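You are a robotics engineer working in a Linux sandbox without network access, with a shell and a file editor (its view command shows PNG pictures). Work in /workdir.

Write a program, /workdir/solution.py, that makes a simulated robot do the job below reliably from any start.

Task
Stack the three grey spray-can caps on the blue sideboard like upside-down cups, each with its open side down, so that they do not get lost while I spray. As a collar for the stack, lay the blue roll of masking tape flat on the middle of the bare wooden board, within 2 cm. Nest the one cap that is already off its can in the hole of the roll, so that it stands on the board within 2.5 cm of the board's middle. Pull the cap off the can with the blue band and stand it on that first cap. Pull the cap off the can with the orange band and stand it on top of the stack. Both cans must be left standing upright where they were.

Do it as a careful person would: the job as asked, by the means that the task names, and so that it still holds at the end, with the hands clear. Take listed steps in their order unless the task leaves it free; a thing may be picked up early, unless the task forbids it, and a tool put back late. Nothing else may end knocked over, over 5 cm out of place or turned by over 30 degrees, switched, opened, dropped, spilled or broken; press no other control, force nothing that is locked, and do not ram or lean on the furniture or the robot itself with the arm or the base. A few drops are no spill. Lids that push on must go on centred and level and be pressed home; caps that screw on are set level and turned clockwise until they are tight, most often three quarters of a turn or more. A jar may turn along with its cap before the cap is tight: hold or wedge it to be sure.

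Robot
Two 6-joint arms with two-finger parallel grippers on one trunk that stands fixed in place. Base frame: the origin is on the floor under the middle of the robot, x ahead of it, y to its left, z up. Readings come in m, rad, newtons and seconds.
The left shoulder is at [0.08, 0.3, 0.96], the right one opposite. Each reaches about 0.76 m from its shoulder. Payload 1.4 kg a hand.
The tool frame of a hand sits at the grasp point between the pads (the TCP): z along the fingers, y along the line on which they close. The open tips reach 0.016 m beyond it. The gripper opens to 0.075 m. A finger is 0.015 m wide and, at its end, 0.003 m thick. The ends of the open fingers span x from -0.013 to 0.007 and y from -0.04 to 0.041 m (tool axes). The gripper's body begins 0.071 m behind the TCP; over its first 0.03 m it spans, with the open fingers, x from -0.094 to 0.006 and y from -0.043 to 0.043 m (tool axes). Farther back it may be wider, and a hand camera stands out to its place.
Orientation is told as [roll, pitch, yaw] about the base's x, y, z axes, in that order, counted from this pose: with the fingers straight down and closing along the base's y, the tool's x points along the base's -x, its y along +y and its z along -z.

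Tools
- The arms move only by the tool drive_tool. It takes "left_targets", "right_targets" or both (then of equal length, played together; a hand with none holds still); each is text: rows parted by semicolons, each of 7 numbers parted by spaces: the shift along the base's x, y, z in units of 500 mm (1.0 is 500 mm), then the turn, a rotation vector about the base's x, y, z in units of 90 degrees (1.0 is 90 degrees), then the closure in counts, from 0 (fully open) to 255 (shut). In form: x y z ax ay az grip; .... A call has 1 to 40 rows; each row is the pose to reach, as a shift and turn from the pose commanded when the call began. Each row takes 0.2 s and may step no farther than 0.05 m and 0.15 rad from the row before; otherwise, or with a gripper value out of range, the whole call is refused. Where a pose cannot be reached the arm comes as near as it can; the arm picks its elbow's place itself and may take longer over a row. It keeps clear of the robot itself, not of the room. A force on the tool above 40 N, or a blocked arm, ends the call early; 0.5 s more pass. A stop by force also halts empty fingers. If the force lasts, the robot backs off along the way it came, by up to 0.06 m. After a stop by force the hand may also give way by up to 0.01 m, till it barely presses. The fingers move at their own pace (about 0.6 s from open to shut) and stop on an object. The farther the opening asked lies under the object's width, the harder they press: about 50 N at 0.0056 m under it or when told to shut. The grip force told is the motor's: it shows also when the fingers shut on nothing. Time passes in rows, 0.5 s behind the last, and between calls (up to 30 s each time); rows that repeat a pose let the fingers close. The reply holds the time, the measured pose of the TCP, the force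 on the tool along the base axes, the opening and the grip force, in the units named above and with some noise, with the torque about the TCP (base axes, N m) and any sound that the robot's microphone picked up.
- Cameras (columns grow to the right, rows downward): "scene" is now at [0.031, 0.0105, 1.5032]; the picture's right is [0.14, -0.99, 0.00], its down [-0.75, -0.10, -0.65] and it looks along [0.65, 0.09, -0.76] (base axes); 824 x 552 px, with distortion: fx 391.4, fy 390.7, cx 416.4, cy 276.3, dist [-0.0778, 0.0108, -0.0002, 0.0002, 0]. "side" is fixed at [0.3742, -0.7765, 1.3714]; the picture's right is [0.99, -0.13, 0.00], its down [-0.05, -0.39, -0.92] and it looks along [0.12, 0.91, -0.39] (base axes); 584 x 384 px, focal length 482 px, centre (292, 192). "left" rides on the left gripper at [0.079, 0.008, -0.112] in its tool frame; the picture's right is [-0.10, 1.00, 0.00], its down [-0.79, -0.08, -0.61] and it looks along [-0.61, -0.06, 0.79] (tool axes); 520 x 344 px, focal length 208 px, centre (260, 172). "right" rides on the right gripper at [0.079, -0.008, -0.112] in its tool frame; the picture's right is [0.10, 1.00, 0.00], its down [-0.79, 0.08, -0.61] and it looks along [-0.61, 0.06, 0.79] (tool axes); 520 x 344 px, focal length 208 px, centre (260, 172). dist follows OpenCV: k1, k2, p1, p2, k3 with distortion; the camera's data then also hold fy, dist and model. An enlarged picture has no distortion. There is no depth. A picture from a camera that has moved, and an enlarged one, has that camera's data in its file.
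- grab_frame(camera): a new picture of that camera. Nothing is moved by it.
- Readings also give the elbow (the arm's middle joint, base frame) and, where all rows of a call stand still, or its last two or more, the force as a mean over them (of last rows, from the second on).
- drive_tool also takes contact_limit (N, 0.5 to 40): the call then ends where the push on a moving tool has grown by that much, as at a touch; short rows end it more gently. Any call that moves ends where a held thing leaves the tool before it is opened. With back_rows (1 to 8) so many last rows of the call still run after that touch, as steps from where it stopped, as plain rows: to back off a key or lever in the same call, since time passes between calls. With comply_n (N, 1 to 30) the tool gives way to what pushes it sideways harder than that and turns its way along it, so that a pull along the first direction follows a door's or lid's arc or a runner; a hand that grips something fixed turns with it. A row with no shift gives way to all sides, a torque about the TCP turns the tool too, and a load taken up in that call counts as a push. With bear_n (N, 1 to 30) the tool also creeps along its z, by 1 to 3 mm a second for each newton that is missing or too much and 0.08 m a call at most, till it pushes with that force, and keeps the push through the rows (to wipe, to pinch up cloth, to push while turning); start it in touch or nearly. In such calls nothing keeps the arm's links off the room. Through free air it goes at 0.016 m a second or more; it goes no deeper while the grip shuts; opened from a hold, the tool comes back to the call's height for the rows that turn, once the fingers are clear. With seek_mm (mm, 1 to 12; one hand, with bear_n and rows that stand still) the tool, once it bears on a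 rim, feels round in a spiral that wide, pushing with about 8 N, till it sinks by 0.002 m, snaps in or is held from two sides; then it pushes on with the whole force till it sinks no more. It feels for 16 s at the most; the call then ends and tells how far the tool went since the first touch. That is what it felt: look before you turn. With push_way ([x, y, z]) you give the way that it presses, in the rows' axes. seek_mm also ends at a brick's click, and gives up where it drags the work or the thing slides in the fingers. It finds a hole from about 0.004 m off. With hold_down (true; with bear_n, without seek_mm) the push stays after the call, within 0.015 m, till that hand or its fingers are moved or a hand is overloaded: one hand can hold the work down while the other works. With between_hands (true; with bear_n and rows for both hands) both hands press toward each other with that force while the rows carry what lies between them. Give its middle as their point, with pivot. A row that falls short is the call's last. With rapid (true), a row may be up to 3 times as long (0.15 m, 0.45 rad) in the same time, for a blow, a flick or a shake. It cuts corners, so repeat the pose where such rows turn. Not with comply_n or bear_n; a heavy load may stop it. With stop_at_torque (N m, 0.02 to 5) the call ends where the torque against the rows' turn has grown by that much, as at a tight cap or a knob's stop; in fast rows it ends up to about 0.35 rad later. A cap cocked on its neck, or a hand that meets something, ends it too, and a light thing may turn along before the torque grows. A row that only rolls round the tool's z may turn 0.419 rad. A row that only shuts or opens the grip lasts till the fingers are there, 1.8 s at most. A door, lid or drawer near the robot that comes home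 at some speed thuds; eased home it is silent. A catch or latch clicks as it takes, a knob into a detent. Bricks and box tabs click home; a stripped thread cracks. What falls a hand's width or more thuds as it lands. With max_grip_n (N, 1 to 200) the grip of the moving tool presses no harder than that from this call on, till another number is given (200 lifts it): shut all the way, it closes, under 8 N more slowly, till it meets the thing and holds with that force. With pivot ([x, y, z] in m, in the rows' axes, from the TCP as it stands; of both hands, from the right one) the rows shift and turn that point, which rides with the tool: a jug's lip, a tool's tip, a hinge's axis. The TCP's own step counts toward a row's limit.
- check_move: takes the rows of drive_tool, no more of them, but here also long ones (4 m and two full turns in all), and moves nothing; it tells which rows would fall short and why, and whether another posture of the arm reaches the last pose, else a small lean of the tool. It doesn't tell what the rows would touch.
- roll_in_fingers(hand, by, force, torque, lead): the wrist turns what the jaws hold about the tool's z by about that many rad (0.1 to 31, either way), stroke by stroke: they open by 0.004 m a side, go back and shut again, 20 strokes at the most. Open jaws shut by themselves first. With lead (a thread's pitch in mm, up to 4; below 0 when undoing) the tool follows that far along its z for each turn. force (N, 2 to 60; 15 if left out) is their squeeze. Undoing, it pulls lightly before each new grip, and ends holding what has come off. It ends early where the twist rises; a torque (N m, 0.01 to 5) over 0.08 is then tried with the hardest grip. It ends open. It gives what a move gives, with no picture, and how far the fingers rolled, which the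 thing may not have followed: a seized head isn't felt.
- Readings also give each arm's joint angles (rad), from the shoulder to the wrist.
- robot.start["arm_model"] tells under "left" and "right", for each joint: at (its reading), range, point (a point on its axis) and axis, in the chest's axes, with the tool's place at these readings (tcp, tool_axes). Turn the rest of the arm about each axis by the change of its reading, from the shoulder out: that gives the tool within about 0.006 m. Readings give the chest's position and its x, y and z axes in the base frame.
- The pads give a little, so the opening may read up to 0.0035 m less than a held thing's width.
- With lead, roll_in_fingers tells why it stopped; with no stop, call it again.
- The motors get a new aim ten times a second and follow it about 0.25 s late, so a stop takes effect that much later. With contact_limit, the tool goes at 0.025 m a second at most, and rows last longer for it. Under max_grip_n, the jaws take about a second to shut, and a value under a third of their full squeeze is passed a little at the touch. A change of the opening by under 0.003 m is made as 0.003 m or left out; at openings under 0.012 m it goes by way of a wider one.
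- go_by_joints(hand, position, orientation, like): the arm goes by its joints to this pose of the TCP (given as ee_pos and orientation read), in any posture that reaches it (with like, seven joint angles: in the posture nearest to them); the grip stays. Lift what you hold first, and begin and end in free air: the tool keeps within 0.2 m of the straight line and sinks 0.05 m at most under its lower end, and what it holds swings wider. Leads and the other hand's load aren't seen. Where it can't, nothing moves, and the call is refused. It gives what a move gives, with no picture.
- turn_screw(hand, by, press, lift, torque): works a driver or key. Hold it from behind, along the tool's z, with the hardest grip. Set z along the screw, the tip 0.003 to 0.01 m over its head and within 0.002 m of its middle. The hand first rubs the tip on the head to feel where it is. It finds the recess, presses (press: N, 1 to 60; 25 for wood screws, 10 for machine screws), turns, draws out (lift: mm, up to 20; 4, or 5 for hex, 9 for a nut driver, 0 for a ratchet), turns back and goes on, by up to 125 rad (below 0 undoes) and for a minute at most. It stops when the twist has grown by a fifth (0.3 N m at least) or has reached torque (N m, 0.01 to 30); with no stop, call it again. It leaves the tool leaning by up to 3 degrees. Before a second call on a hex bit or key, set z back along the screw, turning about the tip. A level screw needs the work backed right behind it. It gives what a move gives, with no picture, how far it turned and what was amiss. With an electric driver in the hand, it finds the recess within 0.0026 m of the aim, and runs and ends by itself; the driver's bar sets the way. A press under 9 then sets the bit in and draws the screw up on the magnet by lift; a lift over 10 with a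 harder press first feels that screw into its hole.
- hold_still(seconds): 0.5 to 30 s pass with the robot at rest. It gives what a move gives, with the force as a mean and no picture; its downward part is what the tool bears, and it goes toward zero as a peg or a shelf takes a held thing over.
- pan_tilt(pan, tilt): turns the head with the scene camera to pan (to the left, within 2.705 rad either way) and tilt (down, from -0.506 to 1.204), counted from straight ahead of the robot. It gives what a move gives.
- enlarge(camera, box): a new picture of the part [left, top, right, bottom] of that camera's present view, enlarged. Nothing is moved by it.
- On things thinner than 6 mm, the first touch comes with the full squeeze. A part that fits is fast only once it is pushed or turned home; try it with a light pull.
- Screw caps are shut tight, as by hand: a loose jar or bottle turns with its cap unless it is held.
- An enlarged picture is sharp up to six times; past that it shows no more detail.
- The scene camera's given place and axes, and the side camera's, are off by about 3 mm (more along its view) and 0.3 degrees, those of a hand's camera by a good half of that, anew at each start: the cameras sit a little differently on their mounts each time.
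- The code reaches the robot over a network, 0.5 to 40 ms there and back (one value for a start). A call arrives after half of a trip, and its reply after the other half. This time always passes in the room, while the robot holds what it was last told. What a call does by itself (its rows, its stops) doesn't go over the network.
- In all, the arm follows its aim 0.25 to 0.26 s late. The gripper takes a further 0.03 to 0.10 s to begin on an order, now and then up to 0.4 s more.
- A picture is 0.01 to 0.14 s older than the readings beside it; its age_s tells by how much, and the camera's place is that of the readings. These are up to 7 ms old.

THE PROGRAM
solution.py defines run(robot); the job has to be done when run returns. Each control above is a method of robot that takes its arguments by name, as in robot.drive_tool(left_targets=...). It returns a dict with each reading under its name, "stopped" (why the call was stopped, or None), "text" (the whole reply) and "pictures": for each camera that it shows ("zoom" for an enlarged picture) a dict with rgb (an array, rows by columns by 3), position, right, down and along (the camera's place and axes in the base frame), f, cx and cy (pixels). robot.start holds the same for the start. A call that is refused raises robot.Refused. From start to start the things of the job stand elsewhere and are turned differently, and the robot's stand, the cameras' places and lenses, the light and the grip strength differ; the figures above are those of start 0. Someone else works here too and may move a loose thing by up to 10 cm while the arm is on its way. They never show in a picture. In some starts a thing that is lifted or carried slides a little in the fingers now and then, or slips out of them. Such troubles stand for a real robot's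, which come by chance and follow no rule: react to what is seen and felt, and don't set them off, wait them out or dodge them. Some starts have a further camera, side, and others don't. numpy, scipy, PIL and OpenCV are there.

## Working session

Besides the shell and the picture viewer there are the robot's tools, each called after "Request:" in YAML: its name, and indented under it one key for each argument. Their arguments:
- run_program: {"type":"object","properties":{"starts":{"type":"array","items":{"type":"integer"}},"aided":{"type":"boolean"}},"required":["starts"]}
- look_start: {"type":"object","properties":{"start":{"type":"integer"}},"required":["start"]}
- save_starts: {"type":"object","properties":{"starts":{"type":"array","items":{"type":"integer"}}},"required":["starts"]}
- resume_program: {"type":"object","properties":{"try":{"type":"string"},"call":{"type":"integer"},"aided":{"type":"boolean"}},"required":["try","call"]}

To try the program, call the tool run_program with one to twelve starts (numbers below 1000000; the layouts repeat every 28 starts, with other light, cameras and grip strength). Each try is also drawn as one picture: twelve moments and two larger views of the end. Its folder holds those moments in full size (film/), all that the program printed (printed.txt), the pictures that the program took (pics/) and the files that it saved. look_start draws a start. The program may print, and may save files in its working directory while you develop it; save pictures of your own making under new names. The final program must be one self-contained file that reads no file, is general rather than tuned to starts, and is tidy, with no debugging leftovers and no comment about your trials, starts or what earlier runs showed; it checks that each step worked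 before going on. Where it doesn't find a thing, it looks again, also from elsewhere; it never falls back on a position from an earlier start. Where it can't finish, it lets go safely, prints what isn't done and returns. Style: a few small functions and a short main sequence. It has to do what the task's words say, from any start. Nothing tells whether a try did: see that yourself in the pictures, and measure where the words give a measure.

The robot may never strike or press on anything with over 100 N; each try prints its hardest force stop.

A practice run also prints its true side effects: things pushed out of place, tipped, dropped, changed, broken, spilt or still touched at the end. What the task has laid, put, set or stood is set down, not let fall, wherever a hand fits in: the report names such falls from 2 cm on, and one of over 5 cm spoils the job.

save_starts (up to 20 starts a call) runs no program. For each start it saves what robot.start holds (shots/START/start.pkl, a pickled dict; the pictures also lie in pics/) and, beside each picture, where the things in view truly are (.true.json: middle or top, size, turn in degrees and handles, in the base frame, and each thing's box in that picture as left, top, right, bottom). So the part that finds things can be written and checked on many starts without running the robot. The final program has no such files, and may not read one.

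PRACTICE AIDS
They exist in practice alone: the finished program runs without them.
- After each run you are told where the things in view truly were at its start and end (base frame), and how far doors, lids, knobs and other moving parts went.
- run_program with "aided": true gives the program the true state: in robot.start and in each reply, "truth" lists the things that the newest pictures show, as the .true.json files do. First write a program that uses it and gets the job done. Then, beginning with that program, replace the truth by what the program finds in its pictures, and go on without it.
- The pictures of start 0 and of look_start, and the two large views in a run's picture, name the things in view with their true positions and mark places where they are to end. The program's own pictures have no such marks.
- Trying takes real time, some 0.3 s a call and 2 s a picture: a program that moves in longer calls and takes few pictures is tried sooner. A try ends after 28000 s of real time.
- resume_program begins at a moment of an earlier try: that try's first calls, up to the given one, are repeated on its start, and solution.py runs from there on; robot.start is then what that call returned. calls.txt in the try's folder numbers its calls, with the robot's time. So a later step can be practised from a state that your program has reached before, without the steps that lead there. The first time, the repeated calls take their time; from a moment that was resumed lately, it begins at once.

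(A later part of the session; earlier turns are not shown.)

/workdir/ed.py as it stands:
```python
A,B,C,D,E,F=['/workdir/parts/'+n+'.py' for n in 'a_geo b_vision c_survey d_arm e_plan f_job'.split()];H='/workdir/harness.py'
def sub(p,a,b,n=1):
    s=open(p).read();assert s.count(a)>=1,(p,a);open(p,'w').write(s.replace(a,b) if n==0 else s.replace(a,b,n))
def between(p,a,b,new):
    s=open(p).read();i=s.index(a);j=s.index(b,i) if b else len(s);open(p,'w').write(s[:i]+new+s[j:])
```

Request:
run_program:
  starts: [0,1,3]
  aided: true

```text
start 0: the program ran to its end; ended at 825 s after 623 calls; force stops 0; side effects: spray paint/cap is still touched; picture: runs/023_start0/film.png
truly, at the start (base frame, m): masking tape middle [0.41, 0.242, 0.812], turned -73.0 degrees; bare sample board middle [0.649, -0.065, 0.809], turned -98.0 degrees; lid middle [0.44, -0.03, 0.826], turned 90.0 degrees; spray can middle [0.568, 0.252, 0.889], turned -36.0 degrees; lid middle [0.568, 0.252, 0.973], turned -36.0 degrees; spray can middle [0.551, -0.222, 0.889], turned 77.0 degrees; lid middle [0.551, -0.222, 0.973], turned 77.0 degrees; dial middle [0.45, 0.45, 0.848], turned to 0.0 degrees (shut 0.0, open 355.0); kitchen timer middle [0.45, 0.45, 0.817], turned 90.0 degrees; kitchen scale middle [0.64, 0.4, 0.809], turned 90.0 degrees; hand vacuum middle [0.52, -0.521, 0.876], turned 100.0 degrees; top sideboard drawer middle [0.474, -0.15, 0.63], slid to 0.0 (shut 0.0, open 0.308)
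truly, at the end (base frame, m): masking tape middle [0.653, -0.066, 0.83], turned -109.0 degrees; bare sample board middle [0.649, -0.065, 0.809], turned -98.0 degrees; lid middle [0.656, -0.066, 0.844], turned 71.0 degrees; spray can middle [0.574, 0.251, 0.889], turned -35.0 degrees; lid middle [0.593, -0.081, 0.935], turned 165.0 degrees; spray can middle [0.551, -0.222, 0.889], turned 77.0 degrees; lid middle [0.551, -0.222, 0.973], turned 77.0 degrees; dial middle [0.45, 0.45, 0.848], turned to 0.0 degrees (shut 0.0, open 355.0); kitchen timer middle [0.45, 0.45, 0.817], turned 90.0 degrees; top sideboard drawer middle [0.474, -0.15, 0.63], slid to 0.0 (shut 0.0, open 0.308); hand vacuum middle [0.52, -0.521, 0.876], turned 100.0 degrees; kitchen scale middle [0.64, 0.4, 0.809], turned 90.0 degrees
truly, parts that move: dial turns from 0 (shut) to 355 (open) degrees: 0 at the start, 0 to 0 on the way, 0 at the end; top sideboard drawer slides from 0 (shut) to 308 (open) mm: 0 at the start, 0 to 0 on the way, 0 at the end; hand vacuum power button slides from 0 (shut) to 2 (open) mm: -0 at the start, -0 to -0 on the way, -0 at the end; kitchen scale tare button slides from 0 (shut) to 2 (open) mm: -0 at the start, -0 to -0 on the way, -0 at the end; left sideboard door turns from 0 (shut) to 108 (open) degrees: 0 at the start, 0 to 0 on the way, 0 at the end
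#276 TROUBLE the right hand does not see the thing where it was
#331 TROUBLE the right hand does not see the thing where it was
#380 TROUBLE the right hand does not see the thing where it was
#434 TROUBLE the right hand does not see the thing where it was
#487 TROUBLE the right hand does not see the thing where it was
#567 TROUBLE the right hand does not see the thing where it was
#623 TROUBLE the right hand does not see the thing where it was

start 1: the program ran to its end; ended at 622 s after 516 calls; force stops 0; side effects: none; picture: runs/023_start1/film.png
truly, at the start (base frame, m): masking tape middle [0.478, 0.012, 0.812], turned 6.0 degrees; bare sample board middle [0.647, -0.116, 0.809], turned 74.0 degrees; lid middle [0.46, -0.139, 0.826], turned 90.0 degrees; spray can middle [0.595, 0.091, 0.889], turned -15.0 degrees; lid middle [0.595, 0.091, 0.973], turned -15.0 degrees; spray can middle [0.432, -0.238, 0.889], turned 40.0 degrees; lid middle [0.432, -0.238, 0.973], turned 40.0 degrees; dial middle [0.47, 0.341, 0.848], turned to 0.0 degrees (shut 0.0, open 355.0); kitchen timer middle [0.47, 0.341, 0.817], turned 90.0 degrees; kitchen scale middle [0.66, 0.291, 0.809], turned 90.0 degrees; hand vacuum power button middle [0.556, -0.442, 0.952], slid to -0.0 (shut 0.0, open 0.002); top sideboard drawer middle [0.524, -0.15, 0.63], slid to 0.0 (shut 0.0, open 0.308); hand vacuum middle [0.57, -0.521, 0.876], turned 100.0 degrees; kitchen scale tare button middle [0.746, 0.346, 0.819], slid to -0.0 (shut 0.0, open 0.002)
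truly, at the end (base frame, m): masking tape middle [0.651, -0.112, 0.83], turned 16.0 degrees; bare sample board middle [0.647, -0.116, 0.809], turned 74.0 degrees; lid middle [0.656, -0.11, 0.844], turned 137.0 degrees; spray can middle [0.598, 0.089, 0.889], turned -14.0 degrees; lid middle [0.657, -0.112, 0.895], turned -165.0 degrees; spray can middle [0.437, -0.236, 0.889], turned 40.0 degrees; lid middle [0.661, -0.109, 0.947], turned 180.0 degrees; hand vacuum power button middle [0.556, -0.442, 0.952], slid to -0.0 (shut 0.0, open 0.002); dial middle [0.47, 0.341, 0.848], turned to 0.0 degrees (shut 0.0, open 355.0); kitchen timer middle [0.47, 0.341, 0.817], turned 90.0 degrees; hand vacuum middle [0.57, -0.521, 0.876], turned 100.0 degrees
truly, parts that move: dial turns from 0 (shut) to 355 (open) degrees: 0 at the start, 0 to 0 on the way, 0 at the end; hand vacuum power button slides from 0 (shut) to 2 (open) mm: -0 at the start, -0 to -0 on the way, -0 at the end; top sideboard drawer slides from 0 (shut) to 308 (open) mm: 0 at the start, 0 to 0 on the way, 0 at the end; kitchen scale tare button slides from 0 (shut) to 2 (open) mm: -0 at the start, -0 to -0 on the way, -0 at the end
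#516 The caps are stacked.

start 3: the program crashed; ended at 11 s after 14 calls; force stops 0; side effects: none; picture: runs/023_start3/film.png
truly, at the start (base frame, m): masking tape middle [0.446, 0.001, 0.812], turned -87.0 degrees; bare sample board middle [0.645, 0.033, 0.809], turned 106.0 degrees; lid middle [0.46, -0.126, 0.826], turned 90.0 degrees; spray can middle [0.449, 0.131, 0.889], turned 142.0 degrees; lid middle [0.449, 0.131, 0.973], turned 142.0 degrees; spray can middle [0.511, -0.205, 0.889], turned 91.0 degrees; lid middle [0.511, -0.205, 0.973], turned 91.0 degrees; dial middle [0.47, 0.354, 0.848], turned to 0.0 degrees (shut 0.0, open 355.0); kitchen timer middle [0.47, 0.354, 0.817], turned 90.0 degrees; hand vacuum power button middle [0.556, -0.442, 0.952], slid to -0.0 (shut 0.0, open 0.002); hand vacuum middle [0.57, -0.521, 0.876], turned 100.0 degrees; kitchen scale middle [0.66, 0.304, 0.809], turned 90.0 degrees; top sideboard drawer middle [0.524, -0.15, 0.63], slid to 0.0 (shut 0.0, open 0.308); kitchen scale tare button middle [0.746, 0.359, 0.819], slid to -0.0 (shut 0.0, open 0.002)
truly, at the end (base frame, m): masking tape middle [0.446, 0.001, 0.812], turned -87.0 degrees; bare sample board middle [0.645, 0.033, 0.809], turned 106.0 degrees; lid middle [0.46, -0.126, 0.826], turned 90.0 degrees; spray can middle [0.449, 0.131, 0.889], turned 142.0 degrees; lid middle [0.449, 0.131, 0.973], turned 142.0 degrees; spray can middle [0.511, -0.205, 0.889], turned 91.0 degrees; lid middle [0.511, -0.205, 0.973], turned 91.0 degrees; hand vacuum power button middle [0.556, -0.442, 0.952], slid to -0.0 (shut 0.0, open 0.002); dial middle [0.47, 0.354, 0.848], turned to 0.0 degrees (shut 0.0, open 355.0); kitchen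 timer middle [0.47, 0.354, 0.817], turned 90.0 degrees; hand vacuum middle [0.57, -0.521, 0.876], turned 100.0 degrees
truly, parts that move: dial turns from 0 (shut) to 355 (open) degrees: 0 at the start, 0 to 0 on the way, 0 at the end; hand vacuum power button slides from 0 (shut) to 2 (open) mm: -0 at the start, -0 to -0 on the way, -0 at the end; top sideboard drawer slides from 0 (shut) to 308 (open) mm: 0 at the start, 0 to 0 on the way, 0 at the end; kitchen scale tare button slides from 0 (shut) to 2 (open) mm: -0 at the start, -0 to -0 on the way, -0 at the end
Traceback (most recent call last):
  File "solution.py", line 5, in run
    g['run'](robot)
    ~~~~~~~~^^^^^^^
  File "/workdir/parts/f_job.py", line 294, in run
    world.survey()
    ~~~~~~~~~~~~^^
  File "/workdir/harness.py", line 81, in survey
    v0(self);say('SURVEY board',self.board.p[:2],'tape',self.tape.p,'stack',[c.p for c in self.stack],'loose',[c.p for c in self.loose],{k:(c.p[:2],bool(self.capped[k])) for k,c in self.cans.items()})
    ~~^^^^^^
  File "/workdir/parts/c_survey.py", line 187, in survey
    self.find_loose()
    ~~~~~~~~~~~~~~~^^
  File "/workdir/parts/c_survey.py", line 162, in find_loose
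    self.loose.append(self.find("cap", CAP))
                      ~~~~~~~~~^^^^^^^^^^^^
  File "/workdir/parts/c_survey.py", line 132, in find
    raise Trouble(f"the {name} was not found")
Trouble: the cap was not found
```

```bash
cd /workdir && wc -l parts/*.py harness.py stub_main.py ed.py && cat parts/a_geo.py parts/b_vision.py
```

```text
   93 parts/a_geo.py
  202 parts/b_vision.py
  198 parts/c_survey.py
  251 parts/d_arm.py
  120 parts/e_plan.py
  307 parts/f_job.py
   91 harness.py
    5 stub_main.py
    5 ed.py
 1272 total
from itertools import product

import cv2
import numpy as np
from scipy.spatial.transform import Rotation

UP = np.array([0.0, 0.0, 1.0])
TABLE = 0.80
CAP_R, CAP_H = 0.033, 0.0512
CAN_RIM, CAN_H = 0.1474, 0.179
TAPE_R, HOLE_R, TAPE_H = 0.056, 0.038, 0.025
BOARD_HALF, BOARD_H = np.array([0.095, 0.065]), 0.018
OPEN = 0.075


class Trouble(Exception):
    """A step did not go as planned."""


# ---------------------------------------------------------------- geometry

def norm(v):
    return np.linalg.norm(v, axis=-1)


def unit(v):
    return v / np.maximum(norm(v), 1e-9)[..., None]


def dot(a, b):
    return (a * b).sum(-1, keepdims=True)


def flat(v):
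    return v * np.array([1.0, 1.0, 0.0])


def turn(vector):
    return Rotation.from_rotvec(vector.reshape(-1, 3)).as_matrix().reshape(vector.shape + (3,))


def rotvec(matrix):
    return Rotation.from_matrix(matrix).as_rotvec()


def swing(a, b):
    """The least turn that takes the direction a to b."""
    axis = np.cross(a, b)
    return turn(unit(axis) * np.arctan2(norm(axis), a @ b))


def tool_axes(yaw, tilt):
    """Tool axes (columns): fingers close level, point along yaw, raised from straight down by tilt."""
    yaw, tilt = np.broadcast_arrays(yaw, tilt)
    c, s, ct, st = np.cos(yaw), np.sin(yaw), np.cos(tilt), np.sin(tilt)
    return np.stack([np.stack([-c * ct, -s * ct, -st], -1), np.stack([-s, c, 0 * c], -1),
                     np.stack([c * st, s * st, -ct], -1)], -1)


class Pose:
    """A place and three axes; the arrays may hold many poses."""

    def __init__(self, p=(0, 0, 0), R=np.eye(3)):
        self.p, self.R = np.asarray(p, float), R

    def __mul__(self, other):
        return Pose(self.p + (self.R @ other.p[..., None])[..., 0], self.R @ other.R)

    def __add__(self, shift):
        return Pose(self.p + shift, self.R)

    def __getitem__(self, i):
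        return Pose(self.p[i], self.R[i])

    def inverse(self):
        return Pose(-self.R.T @ self.p, self.R.T)

    def apply(self, points):
        return self.p[..., None, :] + points @ np.swapaxes(self.R, -1, -2)

    def toward(self, other, shares):
        shares = np.asarray(shares)[:, None]
        return Pose(self.p + shares * (other.p - self.p), turn(shares * rotvec(other.R @ self.R.T)) @ self.R)


def ring(radius, height, n=72):
    a = np.arange(n) * 2 * np.pi / n
    return np.c_[radius * np.cos(a), radius * np.sin(a), np.full(n, height)]


def lathe(profile):
    return np.vstack([ring(radius, height) for radius, height in profile])


# ---------------------------------------------------------------- seeing

class Shape:
    """A convex body over its foot, with circles round its side (belts) and on its top (crowns), or a set of wires."""

    def __init__(self, hull, belts=(), crowns=(), wires=(), shown=(-1, 1)):
        self.hull, self.belts, self.crowns, self.wires, self.shown = hull, belts, crowns, wires, shown
        self.radius, self.height = norm(hull[:, :2]).max(), hull[:, 2].max()
        self.middle = self.height / 2 * UP


CAP_PROFILE = [(0.0327, 0)] + [(0.0276 + 0.0046 * np.cos(a), CAP_H - 0.0046 * (1 - np.sin(a)))
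                               for a in np.radians([0, 30, 60, 90])]
CAP = Shape(lathe(CAP_PROFILE))
CAN = Shape(lathe([(0.0325, 0)] + [(r, z + CAN_RIM) for r, z in CAP_PROFILE]), belts=[(0.0327, CAN_RIM)])
BARE_CAN = Shape(lathe([(0.0325, 0), (0.0325, CAN_RIM), (0.008, CAN_H)]))
CAN_BODY = Shape(CAN.hull, shown=(-1, CAN_RIM - 0.004))
CAN_TOP = Shape(CAN.hull, CAN.belts, shown=(CAN_RIM - 0.01, 1))
CANS = (CAN, BARE_CAN)
TAPE = Shape(lathe([(TAPE_R, 0), (TAPE_R, TAPE_H)]), crowns=[(0.041, TAPE_H)])
BOARD = Shape(np.array([[*(BOARD_HALF * (x, y)), z] for x in (-1, 1) for y in (-1, 1) for z in (0, BOARD_H)]))
FINGER_EDGES = [[(-0.0371, 0, -0.03), (-0.0135, 0, 0.006)], [(0.0075, 0.0019, 0.013), (0.0075, 0.0053, -0.006)],
                [(0.0075, 0.0077, -0.016), (0.0075, 0.0178, -0.04)]]
FINGER_WIRES = [np.add(edge, [0, OPEN / 2, 0]) * [1, way, 1] for edge in FINGER_EDGES for way in (-1, 1)]
FINGERS = Shape(np.vstack(FINGER_WIRES), wires=FINGER_WIRES)


class View:
    """A picture with its camera; moved is a known correction of the camera's place."""

    def __init__(self, reply, moved=Pose()):
        picture, = reply["pictures"].values()
        axes = np.array([picture["right"], picture["down"], picture["along"]], float).T
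        self.camera = moved * Pose(picture["position"], axes)
        self.f = np.array([picture["f"], picture.get("fy", picture["f"])])
        self.centre = np.array([picture["cx"], picture["cy"]])
        self.dist = picture.get("dist", np.zeros(5))
        self.rgb = np.asarray(picture["rgb"])
        self.size = np.array(self.rgb.shape[1::-1])
        lab = cv2.cvtColor(self.rgb.astype(np.float32) / 255, cv2.COLOR_RGB2Lab)
        self.lab = cv2.GaussianBlur(lab * np.float32([1, 2, 2]), (0, 0), 1.0)
        self.screens = []

    def project(self, points):
        d = (points - self.camera.p) @ self.camera.R
        q = np.clip(d[..., :2] / np.maximum(d[..., 2:], 0.01), -4, 4)
        r2 = np.minimum(dot(q, q), 2.5)
        return q * (1 + self.dist[0] * r2 + self.dist[1] * r2 ** 2) * self.f + self.centre

    def read(self, image, pixels):
        """Values of an image of this view's size at any array of pixels."""
        at = (pixels - 0.5).astype(np.float32).reshape(-1, pixels.shape[-2], 2)
        values = np.concatenate([cv2.remap(image, at[i:i + 30000], None, cv2.INTER_LINEAR,
                                           borderMode=cv2.BORDER_REPLICATE) for i in range(0, len(at), 30000)])
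        return values.reshape(pixels.shape[:-1] + image.shape[2:])

    def silhouette(self, points, grow=2):
        mask = np.zeros(self.rgb.shape[:2], np.uint8)
        cv2.fillConvexPoly(mask, cv2.convexHull(self.project(points).astype(np.int32)), 1)
        return cv2.dilate(mask, np.ones((2 * grow + 1,) * 2, np.uint8))

    def screen(self, corners, covers=lambda points: True):
        """Notes a convex body that hides what it overlaps in the picture."""
        mask = self.silhouette(corners)
        self.screens.append(lambda points: (self.read(mask, self.project(points)) > 0) & covers(points))

    def screen_by(self, shape, pose):
        """Notes an upright round thing, which hides what lies in it or behind it."""
        def hides(points):
            eye, rays = self.camera.p - pose.p, points - self.camera.p
            enter = np.maximum((shape.height - eye[2]) / np.minimum(rays[:, 2:], -1e-6), 0)
            nearest = np.clip(-dot(flat(rays), eye) / dot(flat(rays), rays), enter, 1)
            return (enter[:, 0] < 1) & (norm(flat(eye + nearest * rays)) < shape.radius + 0.002)

        self.screens.append(hides)

    def shows(self, points):
        pixels = self.project(points)
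        seen = ((pixels > 4) & (pixels < self.size - 4)).all(-1)
        for hides in self.screens:
            seen &= ~hides(points)
        return seen

    def grain(self):
        """The direction of edges as cosine and sine of twice the angle; short where there is no edge."""
        gx, gy = (cv2.Sobel(self.lab, -1, *order) / 8 for order in ((1, 0), (0, 1)))
        xx, yy, xy = (cv2.GaussianBlur((a * b).sum(2), (0, 0), 0.8) for a, b in ((gx, gx), (gy, gy), (gx, gy)))
        return np.dstack([xx - yy, 2 * xy]) / (xx + yy + 1.0)[..., None]


def resample(view, pose, loop, step):
    """Evenly spaced points on a closed line of a body, with the line's normals in the picture."""
    loop = np.vstack([loop, loop[:1]])
    pixels = view.project(pose.apply(loop))
    length = np.r_[0, np.cumsum(norm(np.diff(pixels, axis=0)) + 1e-9)]
    at = np.arange(step / 2, length[-1], step)
    i = np.searchsorted(length, at) - 1
    depth = np.maximum((pose.apply(loop) - view.camera.p) @ view.camera.R[:, 2], 0.01)
    a, b = (length[i + 1] - at) / depth[i], (at - length[i]) / depth[i + 1]
    points = (a[:, None] * loop[i] + b[:, None] * loop[i + 1]) / (a + b)[:, None]
    return points, unit(pixels[i + 1] - pixels[i])[:, ::-1] * [1, -1]


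def outline(view, shape, pose, step=3):
    """The points of a body at which the view should show an edge, and the edge's normals."""
    eye = pose.inverse().apply(view.camera.p[None])[0]
    order = cv2.convexHull(view.project(pose.apply(shape.hull)).astype(np.float32), returnPoints=False)[:, 0]
    parts = [resample(view, pose, loop, step) for loop in shape.wires or [shape.hull[order]]]
    parts += [resample(view, pose, ring(r, z), step) for r, z in shape.crowns if eye[2] > z + 0.01]
    for r, z in shape.belts:
        points, normals = resample(view, pose, ring(r, z), step)
        near = points[:, :2] @ eye[:2] > 1.5 * r * r
        parts.append((points[near], normals[near]))
    points, normals = (np.vstack(part) for part in zip(*parts))
    seen = view.shows(pose.apply(points)) & (points[:, 2] > shape.shown[0]) & (points[:, 2] < shape.shown[1])
    return points[seen], normals[seen]


def doubled(normals):
    return np.c_[normals[:, 0] ** 2 - normals[:, 1] ** 2, 2 * normals[:, 0] * normals[:, 1]]


def find_edges(view, pixels, normals, reach):
    """How far along each normal the best edge lies, and how strong it is."""
    s = np.arange(-reach - 1, reach + 1.01, 0.5)
    colours = view.read(view.lab, pixels[:, None] + s[:, None] * normals[:, None])
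    slope, s = norm(colours[:, 4:] - colours[:, :-4]), s[2:-2]
    peak = np.zeros_like(slope)
    peak[:, 1:-1] = (slope[:, 1:-1] >= slope[:, :-2]) & (slope[:, 1:-1] >= slope[:, 2:])
    worth = peak * slope / (slope + 4) * np.exp(-(s / reach) ** 2)
    k, i = np.clip(worth.argmax(1), 1, len(s) - 2), np.arange(len(pixels))
    a, b, c = slope[i, k - 1], slope[i, k], slope[i, k + 1]
    return s[k] + 0.25 * np.clip((a - c) / np.minimum(a - 2 * b + c, -1e-6), -2, 2), b * peak[i, k]


def nudge(shape, pose, change):
    """The pose after a shift and a turn about the body's middle."""
    R = turn(change[3:]) @ pose.R
    return Pose(pose.p + change[:3] + (pose.R - R) @ shape.middle, R)


def refine(view, shape, guess, doubt, shift):
    """Draws the shifted outline onto the nearest edges; doubt is how unsure each of the six freedoms is."""
    change = np.r_[shift, 0, 0, 0] / doubt
    for reach in (6, 5, 4, 3, 3, 2, 2):
        points, normals = outline(view, shape, nudge(shape, guess, change * doubt))
        if len(points) < 20:
            break

        def along_normals(x):
            return dot(view.project(nudge(shape, guess, x * doubt).apply(points)), normals)[:, 0]

        pixels = view.project(nudge(shape, guess, change * doubt).apply(points))
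        gaps, strength = find_edges(view, pixels, normals, reach)
        J = np.array([(along_normals(change + 0.01 * e) - along_normals(change)) / 0.01 for e in np.eye(6)]).T
        step = np.zeros(6)
        for _ in range(4):
            weight = strength ** 2 / (strength ** 2 + 6) / (1 + ((gaps - J @ step) / (reach / 4)) ** 2)
            step = np.linalg.solve(J.T @ (J * weight[:, None]) + np.eye(6), J.T @ (weight * gaps) - change)
        change += step
    return nudge(shape, guess, change * doubt)


def agreement(view, shape, pose, grain):
    """The share of the outline that lies on edges of the right direction."""
    points, normals = outline(view, shape, pose)
    if len(points) < 30:
        return 0.0
    pixels = view.project(pose.apply(points))
    gaps, strength = find_edges(view, pixels, normals, 3)
    parallel = dot(view.read(grain, pixels), doubled(normals))[:, 0]
    return np.mean((abs(gaps) < 1.2) & (strength > 1.5) & (parallel > 0.25))


def fit(view, shape, guess, doubt, shifts=np.zeros((1, 3))):
    """The pose of a body near a guess and how well it agrees with the picture; shifts are tried first."""
    grain = view.grain()
    points, normals = outline(view, shape, guess, step=6)
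    if len(points) < 15:
        return guess, 0.0
    points = guess.apply(points).astype(np.float32)
    score = np.concatenate([(view.read(grain, view.project(points + some[:, None])) * doubled(normals)).sum((1, 2))
                            for some in np.array_split(shifts, len(shifts) // 3000 + 1)])
    score = score / len(points) - 2 * norm(shifts)
    found = []
    for _ in range(4):
        shift = shifts[score.argmax()]
        score[norm(shifts - shift) < 0.006] = -np.inf
        pose = refine(view, shape, guess, np.array(doubt), shift)
        found.append((pose, agreement(view, shape, pose, grain)))
        if found[-1][1] > 0.85 or np.isinf(score).all():
            break
    return max(found, key=lambda result: result[1])


def lattice(axes, spans, steps):
    """Shifts within a span each way along the given axes."""
    grid = np.meshgrid(*[np.arange(-round(span / step), round(span / step) + 1) * step
                         for span, step in zip(spans, steps)])
    return np.stack(grid, -1).reshape(-1, len(spans)) @ np.array(axes, float)
```

```bash
cd /workdir && cat parts/c_survey.py parts/d_arm.py
```

```text
# ---------------------------------------------------------------- finding the things

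# Colours as log(red / green) and log(blue / green) beyond those of the sideboard's top, and their spread.
COLOURS = {"top": (0, 0, 0.07), "grey": (0.18, -0.05, 0.06), "wood": (0.34, -0.36, 0.1),
           "blue": (-0.17, 0.45, 0.2), "orange": (0.75, -0.9, 0.3)}
ALONG_TOP = [[1, 0, 0], [0, 1, 0]]
SLIDING = [0.01, 0.01, 0.001, 1e-6, 1e-6, 1e-6]
FREE = [0.02, 0.02, 0.02, 0.06, 0.06, 0.06]
UNTURNED = [0.02, 0.02, 0.02, 1e-6, 1e-6, 1e-6]


def colour_maps(view):
    log = np.log(cv2.GaussianBlur(view.rgb.astype(np.float32), (0, 0), 0.7) + 4)
    tone = np.dstack([log[..., 0] - log[..., 1], log[..., 2] - log[..., 1], log[..., 1]])
    middle = lattice(ALONG_TOP, [0.12, 0.3], [0.01, 0.01]) + [0.55, 0, TABLE]
    tone -= np.median(view.read(tone, view.project(middle)), 0)
    maps = {name: np.exp(-0.5 * (norm(tone[..., :2] - np.float32([a, b])) / spread) ** 2)
            for name, (a, b, spread) in COLOURS.items()}
    maps["grey"] *= tone[..., 2] > -0.55
    maps["vivid"] = np.float32(abs(tone[..., 0] - COLOURS["grey"][0]) > 0.45)
    return maps


def front(radius, heights):
    """Points on the side of a round thing that faces the robot."""
    return np.vstack([ring(radius, z, 12)[4:9] for z in heights])


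def rectangle(half, height):
    share = np.linspace(-1, 1, 5)
    return np.array([[*(half * corner), height] for s in share for corner in ((s, 1), (s, -1), (1, s), (-1, s))])


def probes_for(name):
    """Where a thing shows a colour, and where it does not: (points, colour, shown)."""
    if name == "board":
        return [(rectangle(BOARD_HALF - 0.008, BOARD_H), "wood", True),
                (rectangle(BOARD_HALF + 0.025, BOARD_H), "wood", False)]
    if name == "tape":
        return [(ring(0.049, TAPE_H, 16), "blue", True), (ring(0.025, TAPE_H, 8), "blue", False),
                (ring(0.08, TAPE_H, 12), "blue", False)]
    if name == "cap":
        return [(np.vstack([ring(0.024, CAP_H, 8), front(CAP_R, [0.012, 0.03])]), "grey", True),
                (ring(0.065, CAP_H / 2, 12), "grey", False)]
    return [(front(CAP_R, [CAN_RIM - 0.006]), name, True), (front(CAP_R, [CAN_RIM + 0.012]), name, False),
            (front(0.028, [0.01, 0.05, 0.09]), "top", False), (front(0.05, [0]), "top", True)]


class World:
    """What the head camera has shown of the things on the sideboard."""

    def __init__(self, robot):
        self.robot = robot
        self.board = self.tape = self.front = None
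        self.cans, self.capped, self.stack, self.loose, self.clutter = {}, {}, [], [], []
        self.errands, self.gaze = {}, 0

    def glance(self):
        """A new picture of the whole top."""
        pan, tilt = [(0, 0.9), (0.25, 0.8), (-0.25, 1.0)][self.gaze % 3]
        self.robot.pan_tilt(pan=pan, tilt=tilt)
        self.view = View(self.robot.grab_frame(camera="scene"))
        self.maps = colour_maps(self.view)
        self.unexplained = (self.maps["top"] < 0.1).astype(np.uint8)

    def close_up(self, shape, pose):
        pixels = self.view.project(pose.apply(shape.hull))
        width = min(max(1.5 * np.ptp(pixels[:, 0]), 2.2 * np.ptp(pixels[:, 1]), 190), self.view.size[0])
        half = np.array([width / 2, width / 3])
        middle = np.clip((pixels.min(0) + pixels.max(0)) / 2, half, self.view.size - half)
        return View(self.robot.enlarge(camera="scene", box=[int(v) for v in np.r_[middle - half, middle + half]]))

    def ground(self, places):
        """The given places, set on the sideboard or on the board."""
        places = flat(places) + TABLE * UP
        if self.board is not None:
            on_board = (abs((places - self.board.p) @ self.board.R)[..., :2] < BOARD_HALF).all(-1)
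            places = places + on_board[..., None] * BOARD_H * UP
        return places

    def candidates(self, name, count=4):
        """The poses at which the picture's colours suit a thing best."""
        step, yaws = (0.01, np.arange(0, np.pi, 0.13)) if name == "board" else (0.005, [0])
        places = lattice(ALONG_TOP, [0.26, 0.55], [step, step]) + [0.55, 0, TABLE]
        places = places if name == "board" else self.ground(places)
        score = np.ones((len(places), len(yaws)))
        for i, yaw in enumerate(yaws):
            for points, colour, shown in probes_for(name):
                pixels = self.view.project(places[:, None] + points @ turn(yaw * UP).T)
                share = self.view.read(self.maps[colour], pixels).mean(1)
                score[:, i] *= share if shown else 1 - share
        for _ in range(count):
            i, j = np.unravel_index(score.argmax(), score.shape)
            if score[i, j] < 0.12:
                return
            score[norm(places - places[i]) < 0.04] = 0
            yield Pose(places[i], turn(yaws[j] * UP))

    def bodies(self):
        known = [(TAPE, self.tape)] if self.tape else []
        known += [(CAN if self.capped[name] else BARE_CAN, can) for name, can in self.cans.items()]
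        return known + [(CAP, cap) for cap in self.stack + self.loose]

    def screen(self, view, shape, pose):
        """Leaves out of a view what other things hide of a thing."""
        for other, place in self.bodies():
            if shape is BOARD or norm(flat(place.p - pose.p)) > 0.025 or (other is TAPE) != (shape is TAPE):
                view.screen_by(other, place)

    def measure(self, shape, guess, doubt=SLIDING, view=None):
        """Fits a thing of known height in an enlarged picture."""
        view = view or self.close_up(shape, guess)
        view.screens = []
        self.screen(view, shape, guess)
        pose, match = fit(view, shape, guess, doubt, lattice(ALONG_TOP, [0.015, 0.015], [0.001, 0.001]))
        ray = pose.p + shape.middle - view.camera.p
        return pose + ray * (guess.p[2] - pose.p[2]) / ray[2], match

    def erase(self, shape, pose):
        """Takes the colours of a thing that is accounted for out of the search."""
        rest = 1 - self.view.silhouette(pose.apply(shape.hull))
        for colour in ("grey", "blue", "orange"):
            self.maps[colour] *= rest
        self.unexplained &= rest

    def find(self, name, shape, doubt=SLIDING):
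        for guess in self.candidates(name):
            pose, match = self.measure(shape, guess, doubt)
            if match > 0.55:
                return pose
        raise Trouble(f"the {name} was not found")

    def find_can(self, name):
        self.cans.pop(name, None)
        for guess in self.candidates(name):
            view = self.close_up(CAN, guess)
            can, match = self.measure(CAN_BODY, guess, view=view)
            if match > 0.5:
                cap, match = self.measure(CAP, can + CAN_RIM * UP, view=view)
                self.capped[name] = match > 0.6
                self.cans[name] = cap + -CAN_RIM * UP if self.capped[name] else can
                return self.erase(CAN if self.capped[name] else BARE_CAN, can)
        raise Trouble(f"the can with the {name} band was not found")

    def find_stack(self):
        """The caps that stand in the roll, from the lowest up."""
        self.stack = []
        view = self.close_up(CAN, self.tape)
        for level in (2, 1, 0):
            top, match = self.measure(CAP, self.tape + level * CAP_H * UP, view=view)
            grey = self.view.read(self.maps["grey"], self.view.project(top.apply(ring(0.015, CAP_H, 12)))).mean()
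            if match > 0.68 and grey > 0.15 and norm(flat(top.p - self.tape.p)) < 0.012 + 0.008 * level:
                self.stack = [top + below * CAP_H * UP for below in range(-level, 1)]
                break
        for cap in self.stack:
            self.erase(CAP, cap)

    def find_loose(self):
        self.loose = []
        for _ in range(3 - len(self.stack) - sum(self.capped.values())):
            self.loose.append(self.find("cap", CAP))
            self.erase(CAP, self.loose[-1])

    def find_clutter(self):
        """Posts for whatever else is there: coloured things as high as the picture allows, plain patches flat."""
        self.front = min(thing.p[0] for thing in [self.tape, *self.loose, *self.cans.values()])
        places = lattice(ALONG_TOP, [0.24, 0.54], [0.03, 0.03]) + [0.54, 0, TABLE]
        places = places[(places[:, 0] > self.front - 0.03) & (places[:, 0] < self.board.p[0])]
        column = np.arange(0.005, 0.17, 0.015)[:, None] * UP
        solid = cv2.morphologyEx(self.unexplained, cv2.MORPH_OPEN, np.ones((5, 5), np.uint8))
        pixels = self.view.project(places[:, None] + column)
        filled = np.cumprod(self.view.read(solid, pixels), 1)
        vivid = (filled * self.view.read(self.maps["vivid"], pixels)).max(1) > 0.5
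        heights = np.where(vivid, 0.015 * filled.sum(1), 0.02 * filled[:, 0])
        self.clutter = [(*place[:2], 0.02, TABLE + height) for place, height in zip(places, heights) if height > 0]

    def survey(self):
        self.glance()
        self.board = None
        self.board = self.find("board", BOARD, [0.01, 0.01, 0.001, 1e-6, 1e-6, 0.15])
        self.tape = self.find("tape", TAPE)
        self.find_stack()
        self.erase(TAPE, self.tape)
        for name in ("orange", "blue"):
            self.find_can(name)
        self.find_loose()
        self.erase(BOARD, self.board)
        if not self.clutter:
            self.find_clutter()

    def posts(self, without=()):
        """All things as upright cylinders (x, y, radius, top), but for those that stand at the given poses."""
        posts = [(*pose.p[:2], shape.radius, pose.p[2] + shape.height) for shape, pose in self.bodies()
                 if not any(norm(pose.p - other.p) < 1e-6 for other in without)]
        tiles = self.board.apply(lattice(ALONG_TOP, [0.06, 0.03], [0.06, 0.03]))
        return np.array(posts + [(*tile[:2], 0.042, TABLE + BOARD_H) for tile in tiles] + self.clutter)


# ---------------------------------------------------------------- the arms

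UPPER_ARM, FOREARM = 0.264, 0.2522
LINK_RADII = [0.045, 0.045, 0.05, 0.038, 0.034, 0.035, 0.036, 0.038, 0.04, 0.042]
FINGER = [(-0.006, 0.012, -0.059, 0.016), (-0.032, 0.012, -0.059, 0.016), (-0.058, 0.012, -0.059, 0.016),
          (-0.082, 0.012, -0.06, 0.016), (-0.003, 0.008, -0.032, 0.012), (-0.028, 0.008, -0.034, 0.012),
          (-0.001, 0.003, -0.01, 0.009), (-0.017, 0.003, -0.01, 0.009), (-0.002, 0, 0.008, 0.009)]
JOINT_DOUBT = np.array([0.015, 0.035, 0.035, 0.04, 0.04, 0.04])


def shoulder_axis(side):
    return np.array([0.06, 0.3 * side, 0.96])


def hand_balls(side, opening):
    """Balls (x, y, z, radius) in tool axes that cover, first, the camera, then the wrist and, last, the fingers."""
    balls = [(0.086, 0.009 * side, -0.122, 0.016), (-0.1, 0, -0.165, 0.04)]
    balls += [(x, 0.1 * x * side, -0.127, 0.008) for x in (0.008, 0.032, 0.056)]
    balls += [(-0.044, 0, z, 0.032) for z in (-0.115, -0.145, -0.175, -0.205)]
    balls += [(x, y, -0.085, 0.02) for x in (-0.012, -0.044, -0.076) for y in (-0.03, 0, 0.03)]
    return np.array(balls + [(x, way * (opening / 2 + y), z, r) for way in (-1, 1) for x, y, z, r in FINGER])


def arm_joints(side, tool):
    """For tool poses: a point on each joint's axis, these axes, and how much reach and joint range is left (m)."""
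    x, y, z = (tool.R[..., i] for i in range(3))
    cross = tool.p - 0.0445 * x - 0.1655 * z
    out = unit(flat(cross - shoulder_axis(side)))
    across = np.cross(UP, out)
    link = unit(z - dot(z, across) * across)
    swivel = np.cross(across, link)
    shoulder, wrist = shoulder_axis(side) + 0.02 * out, cross - 0.0746 * link
    span = norm(wrist - shoulder)[..., None]

    def lean(v):
        return np.arctan2(dot(v, out), v[..., 2:])

    def corner(a, b, opposite):
        return np.arccos(np.clip((a ** 2 + b ** 2 - opposite ** 2) / (2 * a * b), -1, 1))

    rise = lean(wrist - shoulder) - corner(span, UPPER_ARM, FOREARM)
    bend = np.pi + 0.24 - corner(UPPER_ARM, FOREARM, span)
    pitch = lean(link) % (2 * np.pi) - rise - bend
    roll = np.arctan2(dot(swivel, y), dot(swivel, x))
    spare = [1.536 + rise, 3.054 - bend, 1.536 - abs(pitch), 1.53 - abs(np.arcsin(dot(z, across))), 2.06 - abs(roll)]
    slack = np.minimum(UPPER_ARM + FOREARM - span, 0.1 * np.minimum.reduce(spare))[..., 0]
    elbow = shoulder + UPPER_ARM * (np.sin(rise) * out + np.cos(rise) * UP)
    points = [shoulder - 0.02 * out, shoulder, elbow, wrist, cross, cross]
    return np.stack(points, -2), np.stack([UP + 0 * z, across, across, across, swivel, z], -2), slack


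def gap_to_posts(centres, radii, posts):
    centres, posts = centres.astype(np.float32)[..., None], posts.astype(np.float32).T
    aside = np.hypot(centres[..., 0, :] - posts[0], centres[..., 1, :] - posts[1]) - posts[2]
    above = centres[..., 2, :] - posts[3]
    gap = np.hypot(np.maximum(aside, 0), np.maximum(above, 0)) + np.minimum(np.maximum(aside, above), 0)
    return (gap.min(-1) - radii).min(-1)


def gap_to_balls(centres, radii, others, other_radii):
    squares = dot(centres, centres) + dot(others, others).T - 2 * centres @ others.T
    return ((np.sqrt(np.maximum(squares, 0)) - other_radii).min(-1) - radii).min(-1)


class Arm:
    """One arm. Its true pose is its reading, corrected by its joints' offsets and by its camera's last sight."""

    def __init__(self, robot, world, name):
        self.robot, self.world, self.name, self.side = robot, world, name, 1 if name == "left" else -1
        self.other = None
        self.note(robot.start)
        self.forget()
        self.command, self.width, self.mount = self.reading, OPEN, np.zeros(3)
        self.held = self.held_at = self.way = None

    def forget(self):
        self.offsets, self.certainty, self.correction = np.zeros(6), np.diag(JOINT_DOUBT ** -2), Pose()

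    def note(self, reply):
        R = Rotation.from_euler("xyz", reply[self.name + "_orientation"]).as_matrix() @ np.diag([-1.0, 1, -1])
        self.reading, self.opening = Pose(reply[self.name + "_ee_pos"], R), reply[self.name + "_opening"]

    def bent(self, tool, offsets):
        points, axes, _ = arm_joints(self.side, tool)
        turns = offsets[:, None] * axes
        return Pose(tool.p + np.cross(turns, tool.p[..., None, :] - points).sum(-2), turn(turns.sum(-2)) @ tool.R)

    @property
    def pose(self):
        return self.bent(self.reading, self.offsets) * self.correction

    def read_as(self, tool):
        """The reading at which the tool truly has this pose."""
        return self.bent(tool * self.correction.inverse(), -self.offsets)

    def balls(self, tool):
        """Balls that cover the arm at the given tool poses, and the reach that is left there."""
        points, _, slack = arm_joints(self.side, self.read_as(tool))
        shoulder, elbow, wrist = (points[..., i:i + 1, :] for i in (1, 2, 3))
        hand = hand_balls(self.side, self.width if self.held is None else self.opening)
        centres = [shoulder + np.c_[[0.53, 0.76, 1]] * (elbow - shoulder),
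                   wrist + np.c_[0:0.95:7j] * (elbow - wrist), tool.apply(hand[:, :3])]
        off_trunk = (centres[2][..., 0, ::2] - [0.17, 0.98]).max(-1)
        return np.concatenate(centres, -2), np.r_[LINK_RADII, hand[:, 3]], np.minimum(slack, off_trunk)

    def rows_to(self, commands, step):
        rows = [self.command]
        for command in commands:
            way = max(norm(command.p - rows[-1].p), norm(rotvec(command.R @ rows[-1].R.T)) / 4)
            count = max(int(np.ceil(way / step)), 1)
            rows += list(rows[-1].toward(command, np.arange(1, count + 1) / count))
        return rows[1:]

    def row_text(self, row):
        numbers = np.r_[(row.p - self.command.p) / 0.5, rotvec(row.R @ self.command.R.T) / (np.pi / 2)]
        return " ".join(f"{v:.5f}" for v in numbers) + f" {round(255 * (1 - self.width / OPEN))}"

    def follow(self, poses, step=0.03):
        """Moves the tool through the given true poses, keeping the lead that bears a can."""
        lead = self.reading.inverse() * self.command if self.held in CANS else Pose()
        drive({self: self.rows_to([self.read_as(pose) * lead for pose in poses], step)})
        if norm(self.miss(poses[-1])[0]) > 0.04:
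            raise Trouble(f"the {self.name} arm did not get there")

    def shift(self, by, twist=np.zeros(3), step=0.012):
        drive({self: self.rows_to([Pose(self.command.p + by, turn(twist) @ self.command.R)], step)})

    def miss(self, pose):
        """The shift and the turn that are still wanting to a pose."""
        return pose.p - self.pose.p, rotvec(pose.R @ self.pose.R.T)

    def settle(self, pose, tolerance=0.001):
        """Goes to a pose and leads the command on until the soft joints have followed."""
        gain = 1
        for _ in range(12):
            before, (miss, twist) = self.pose, self.miss(pose)
            if norm(miss) < tolerance and norm(twist) < 8 * tolerance:
                return
            if norm(self.command.p - self.reading.p) > (0.075 if self.held in CANS else 0.035):
                raise Trouble(f"the {self.name} arm is held up")
            self.shift(miss + (gain - 1) * np.clip(miss, -0.003, 0.003), twist)
            gain = 2 if norm(self.pose.p - before.p) < 0.3 * norm(miss) else 1

    def touch_down(self, pose):
        """Sinks toward a pose, and past it if need be, until what the hand holds stands by itself."""
        stalled, start, rest = 0, self.pose.p[2], None
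        for _ in range(45):
            before, (miss, twist) = self.pose.p[2], self.miss(pose)
            self.shift(0.5 * flat(miss) - 0.003 * UP, 0.5 * twist)
            stalled = stalled + 1 if before - self.pose.p[2] < 0.001 else 0
            if not (stalled and rest):
                rest = self.command if self.command.p[2] < self.reading.p[2] else None
            near = -miss[2] < (0.005 if start - before > 0.003 else 0.001)
            if rest and stalled >= (2 if near else 6):
                return drive({self: self.rows_to([rest], 0.012)})
        raise Trouble(f"the {self.name} hand found nothing to stand its load on")

    def grip(self, width, force=200):
        self.width = width
        drive({self: [self.command]}, max_grip_n=force)

    def calibrate(self):
        """Finds how the camera sits on its mount from where it shows the open fingers."""
        view = View(self.robot.grab_frame(camera=self.name), self.reading.inverse())
        seen, match = fit(view, FINGERS, Pose(), [0.003] * 3 + [1e-6] * 3,
                          lattice(np.eye(3), [0.005] * 3, [0.001] * 3))
        if match > 0.7:
            self.mount = -seen.p

    def view(self):
        view = View(self.robot.grab_frame(camera=self.name), self.pose * Pose(self.mount) * self.reading.inverse())
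        tool, half = self.pose, self.opening / 2
        view.screen(tool.apply(np.array([(x, y, z) for x in (-0.094, 0.01) for y in (-0.05, 0.05) for z in (-0.06, -0.1)])))
        for way in (-1, 1):
            finger = [(0.01, 0, 0.017), (-0.01, 0, 0.017), (0.01, 0.005, 0.017), (0.011, 0, -0.07),
                      (-0.06, 0, -0.06), (0.011, 0.028, -0.07), (0.011, 0.028, -0.05), (-0.06, 0.028, -0.06)]
            view.screen(tool.apply((np.array(finger) + [0, half, 0]) * [1, way, 1]),
                        lambda points, way=way: way * (points - tool.p) @ tool.R[:, 1] > half + 0.002)
        return view

    def spot(self, view, shape, guess, span, doubt=FREE):
        ray = unit(guess.p + shape.middle - view.camera.p)
        across = unit(np.cross(ray, view.camera.R[:, 1]))
        grain = 0.009 * norm(guess.p + shape.middle - view.camera.p)
        shifts = lattice([across, np.cross(ray, across), ray], [span, span, 0.8 * span], [grain, grain, 4 * grain])
        return fit(view, shape, guess, doubt, shifts)

    def look_at(self, shape, pose, span):
        """Where a standing thing seems to be from this hand; a can shows too little of itself to tell its lean."""
        view = self.view()
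        self.world.screen(view, shape, pose)
        if self.held:
            view.screen((self.pose * self.held_at).apply(self.held.hull))
        seen, match = self.spot(view, shape, pose, span, UNTURNED if shape.height > CAN_RIM else FREE)
        if match < 0.55 or norm(seen.p - pose.p) > 1.5 * span:
            raise Trouble(f"the {self.name} hand does not see the thing where it was")
        return seen

    def learn(self, shape, pose):
        """Improves the joints' offsets by a look at a thing that stands at a known place."""
        seen = self.look_at(shape, pose, 0.045)
        points, axes, _ = arm_joints(self.side, self.reading)
        noise = np.array([0.004, 0.004, 0.004, 0.017, 0.017])
        effect = np.c_[np.cross(axes, seen.p - points), np.cross(axes, UP)[:, :2]] / noise
        self.certainty += effect @ effect.T
        self.offsets += np.linalg.solve(self.certainty, effect @ (np.r_[pose.p - seen.p, -seen.R[:2, 2]] / noise))

    def sight(self, shape, pose, span=0.012):
        """Corrects the arm's pose by a thing that stands at a known place; returns how far the tool was off."""
        seen, before = self.look_at(shape, pose, span), self.pose
        true = Pose(pose.p, swing(seen.R[:, 2], pose.R[:, 2])) * Pose(-seen.p) * before
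        self.correction = self.correction * before.inverse() * true
        return norm(true.p - before.p)

    def check_hold(self, span=0.012):
        """Measures how the held thing lies in the fingers."""
        shape = self.held
        if shape is CAP:
            across, squeeze = self.held_at.R[1], min(self.opening + 0.0004 - 2 * CAP_R, 0) / (2 * CAP_R)
            shape = Shape(CAP.hull + squeeze * dot(CAP.hull, across) * across)
        seen, match = self.spot(self.view(), shape, self.pose * self.held_at, span)
        if match < 0.55:
            raise Trouble(f"the {self.name} hand does not see what it holds")
        seen = self.pose.inverse() * seen
        if shape.height > 2 * CAP_H:
            seen = seen + (self.held_at.p @ self.held_at.R[:, 2] - seen.p @ seen.R[:, 2]) * seen.R[:, 2]
        self.held_at = seen


def drive(moves, **options):
    """Plays rows of commanded poses for one arm or both."""
    arm = next(iter(moves))
    count = max(map(len, moves.values()))
    for first in range(0, count, 40):
        rows = {one: (rows + rows[-1:] * count)[first:min(first + 40, count)] for one, rows in moves.items()}
        reply = arm.robot.drive_tool(**{one.name + "_targets": "; ".join(map(one.row_text, rows[one])) for one in rows},
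                                     **options)
        leads = {one: one.command.p - one.reading.p for one in rows}
        for one in (arm, arm.other):
            one.note(reply)
        short = "out of reach" in reply["text"]
        for one in rows:
            if "commanded pose is now the measured" in reply["text"]:
                one.command = one.reading
            else:
                one.command = one.reading + leads[one] if short or reply["stopped"] else rows[one][-1]
        if reply["stopped"]:
            raise Trouble(reply["stopped"])
        if short:
            return
```

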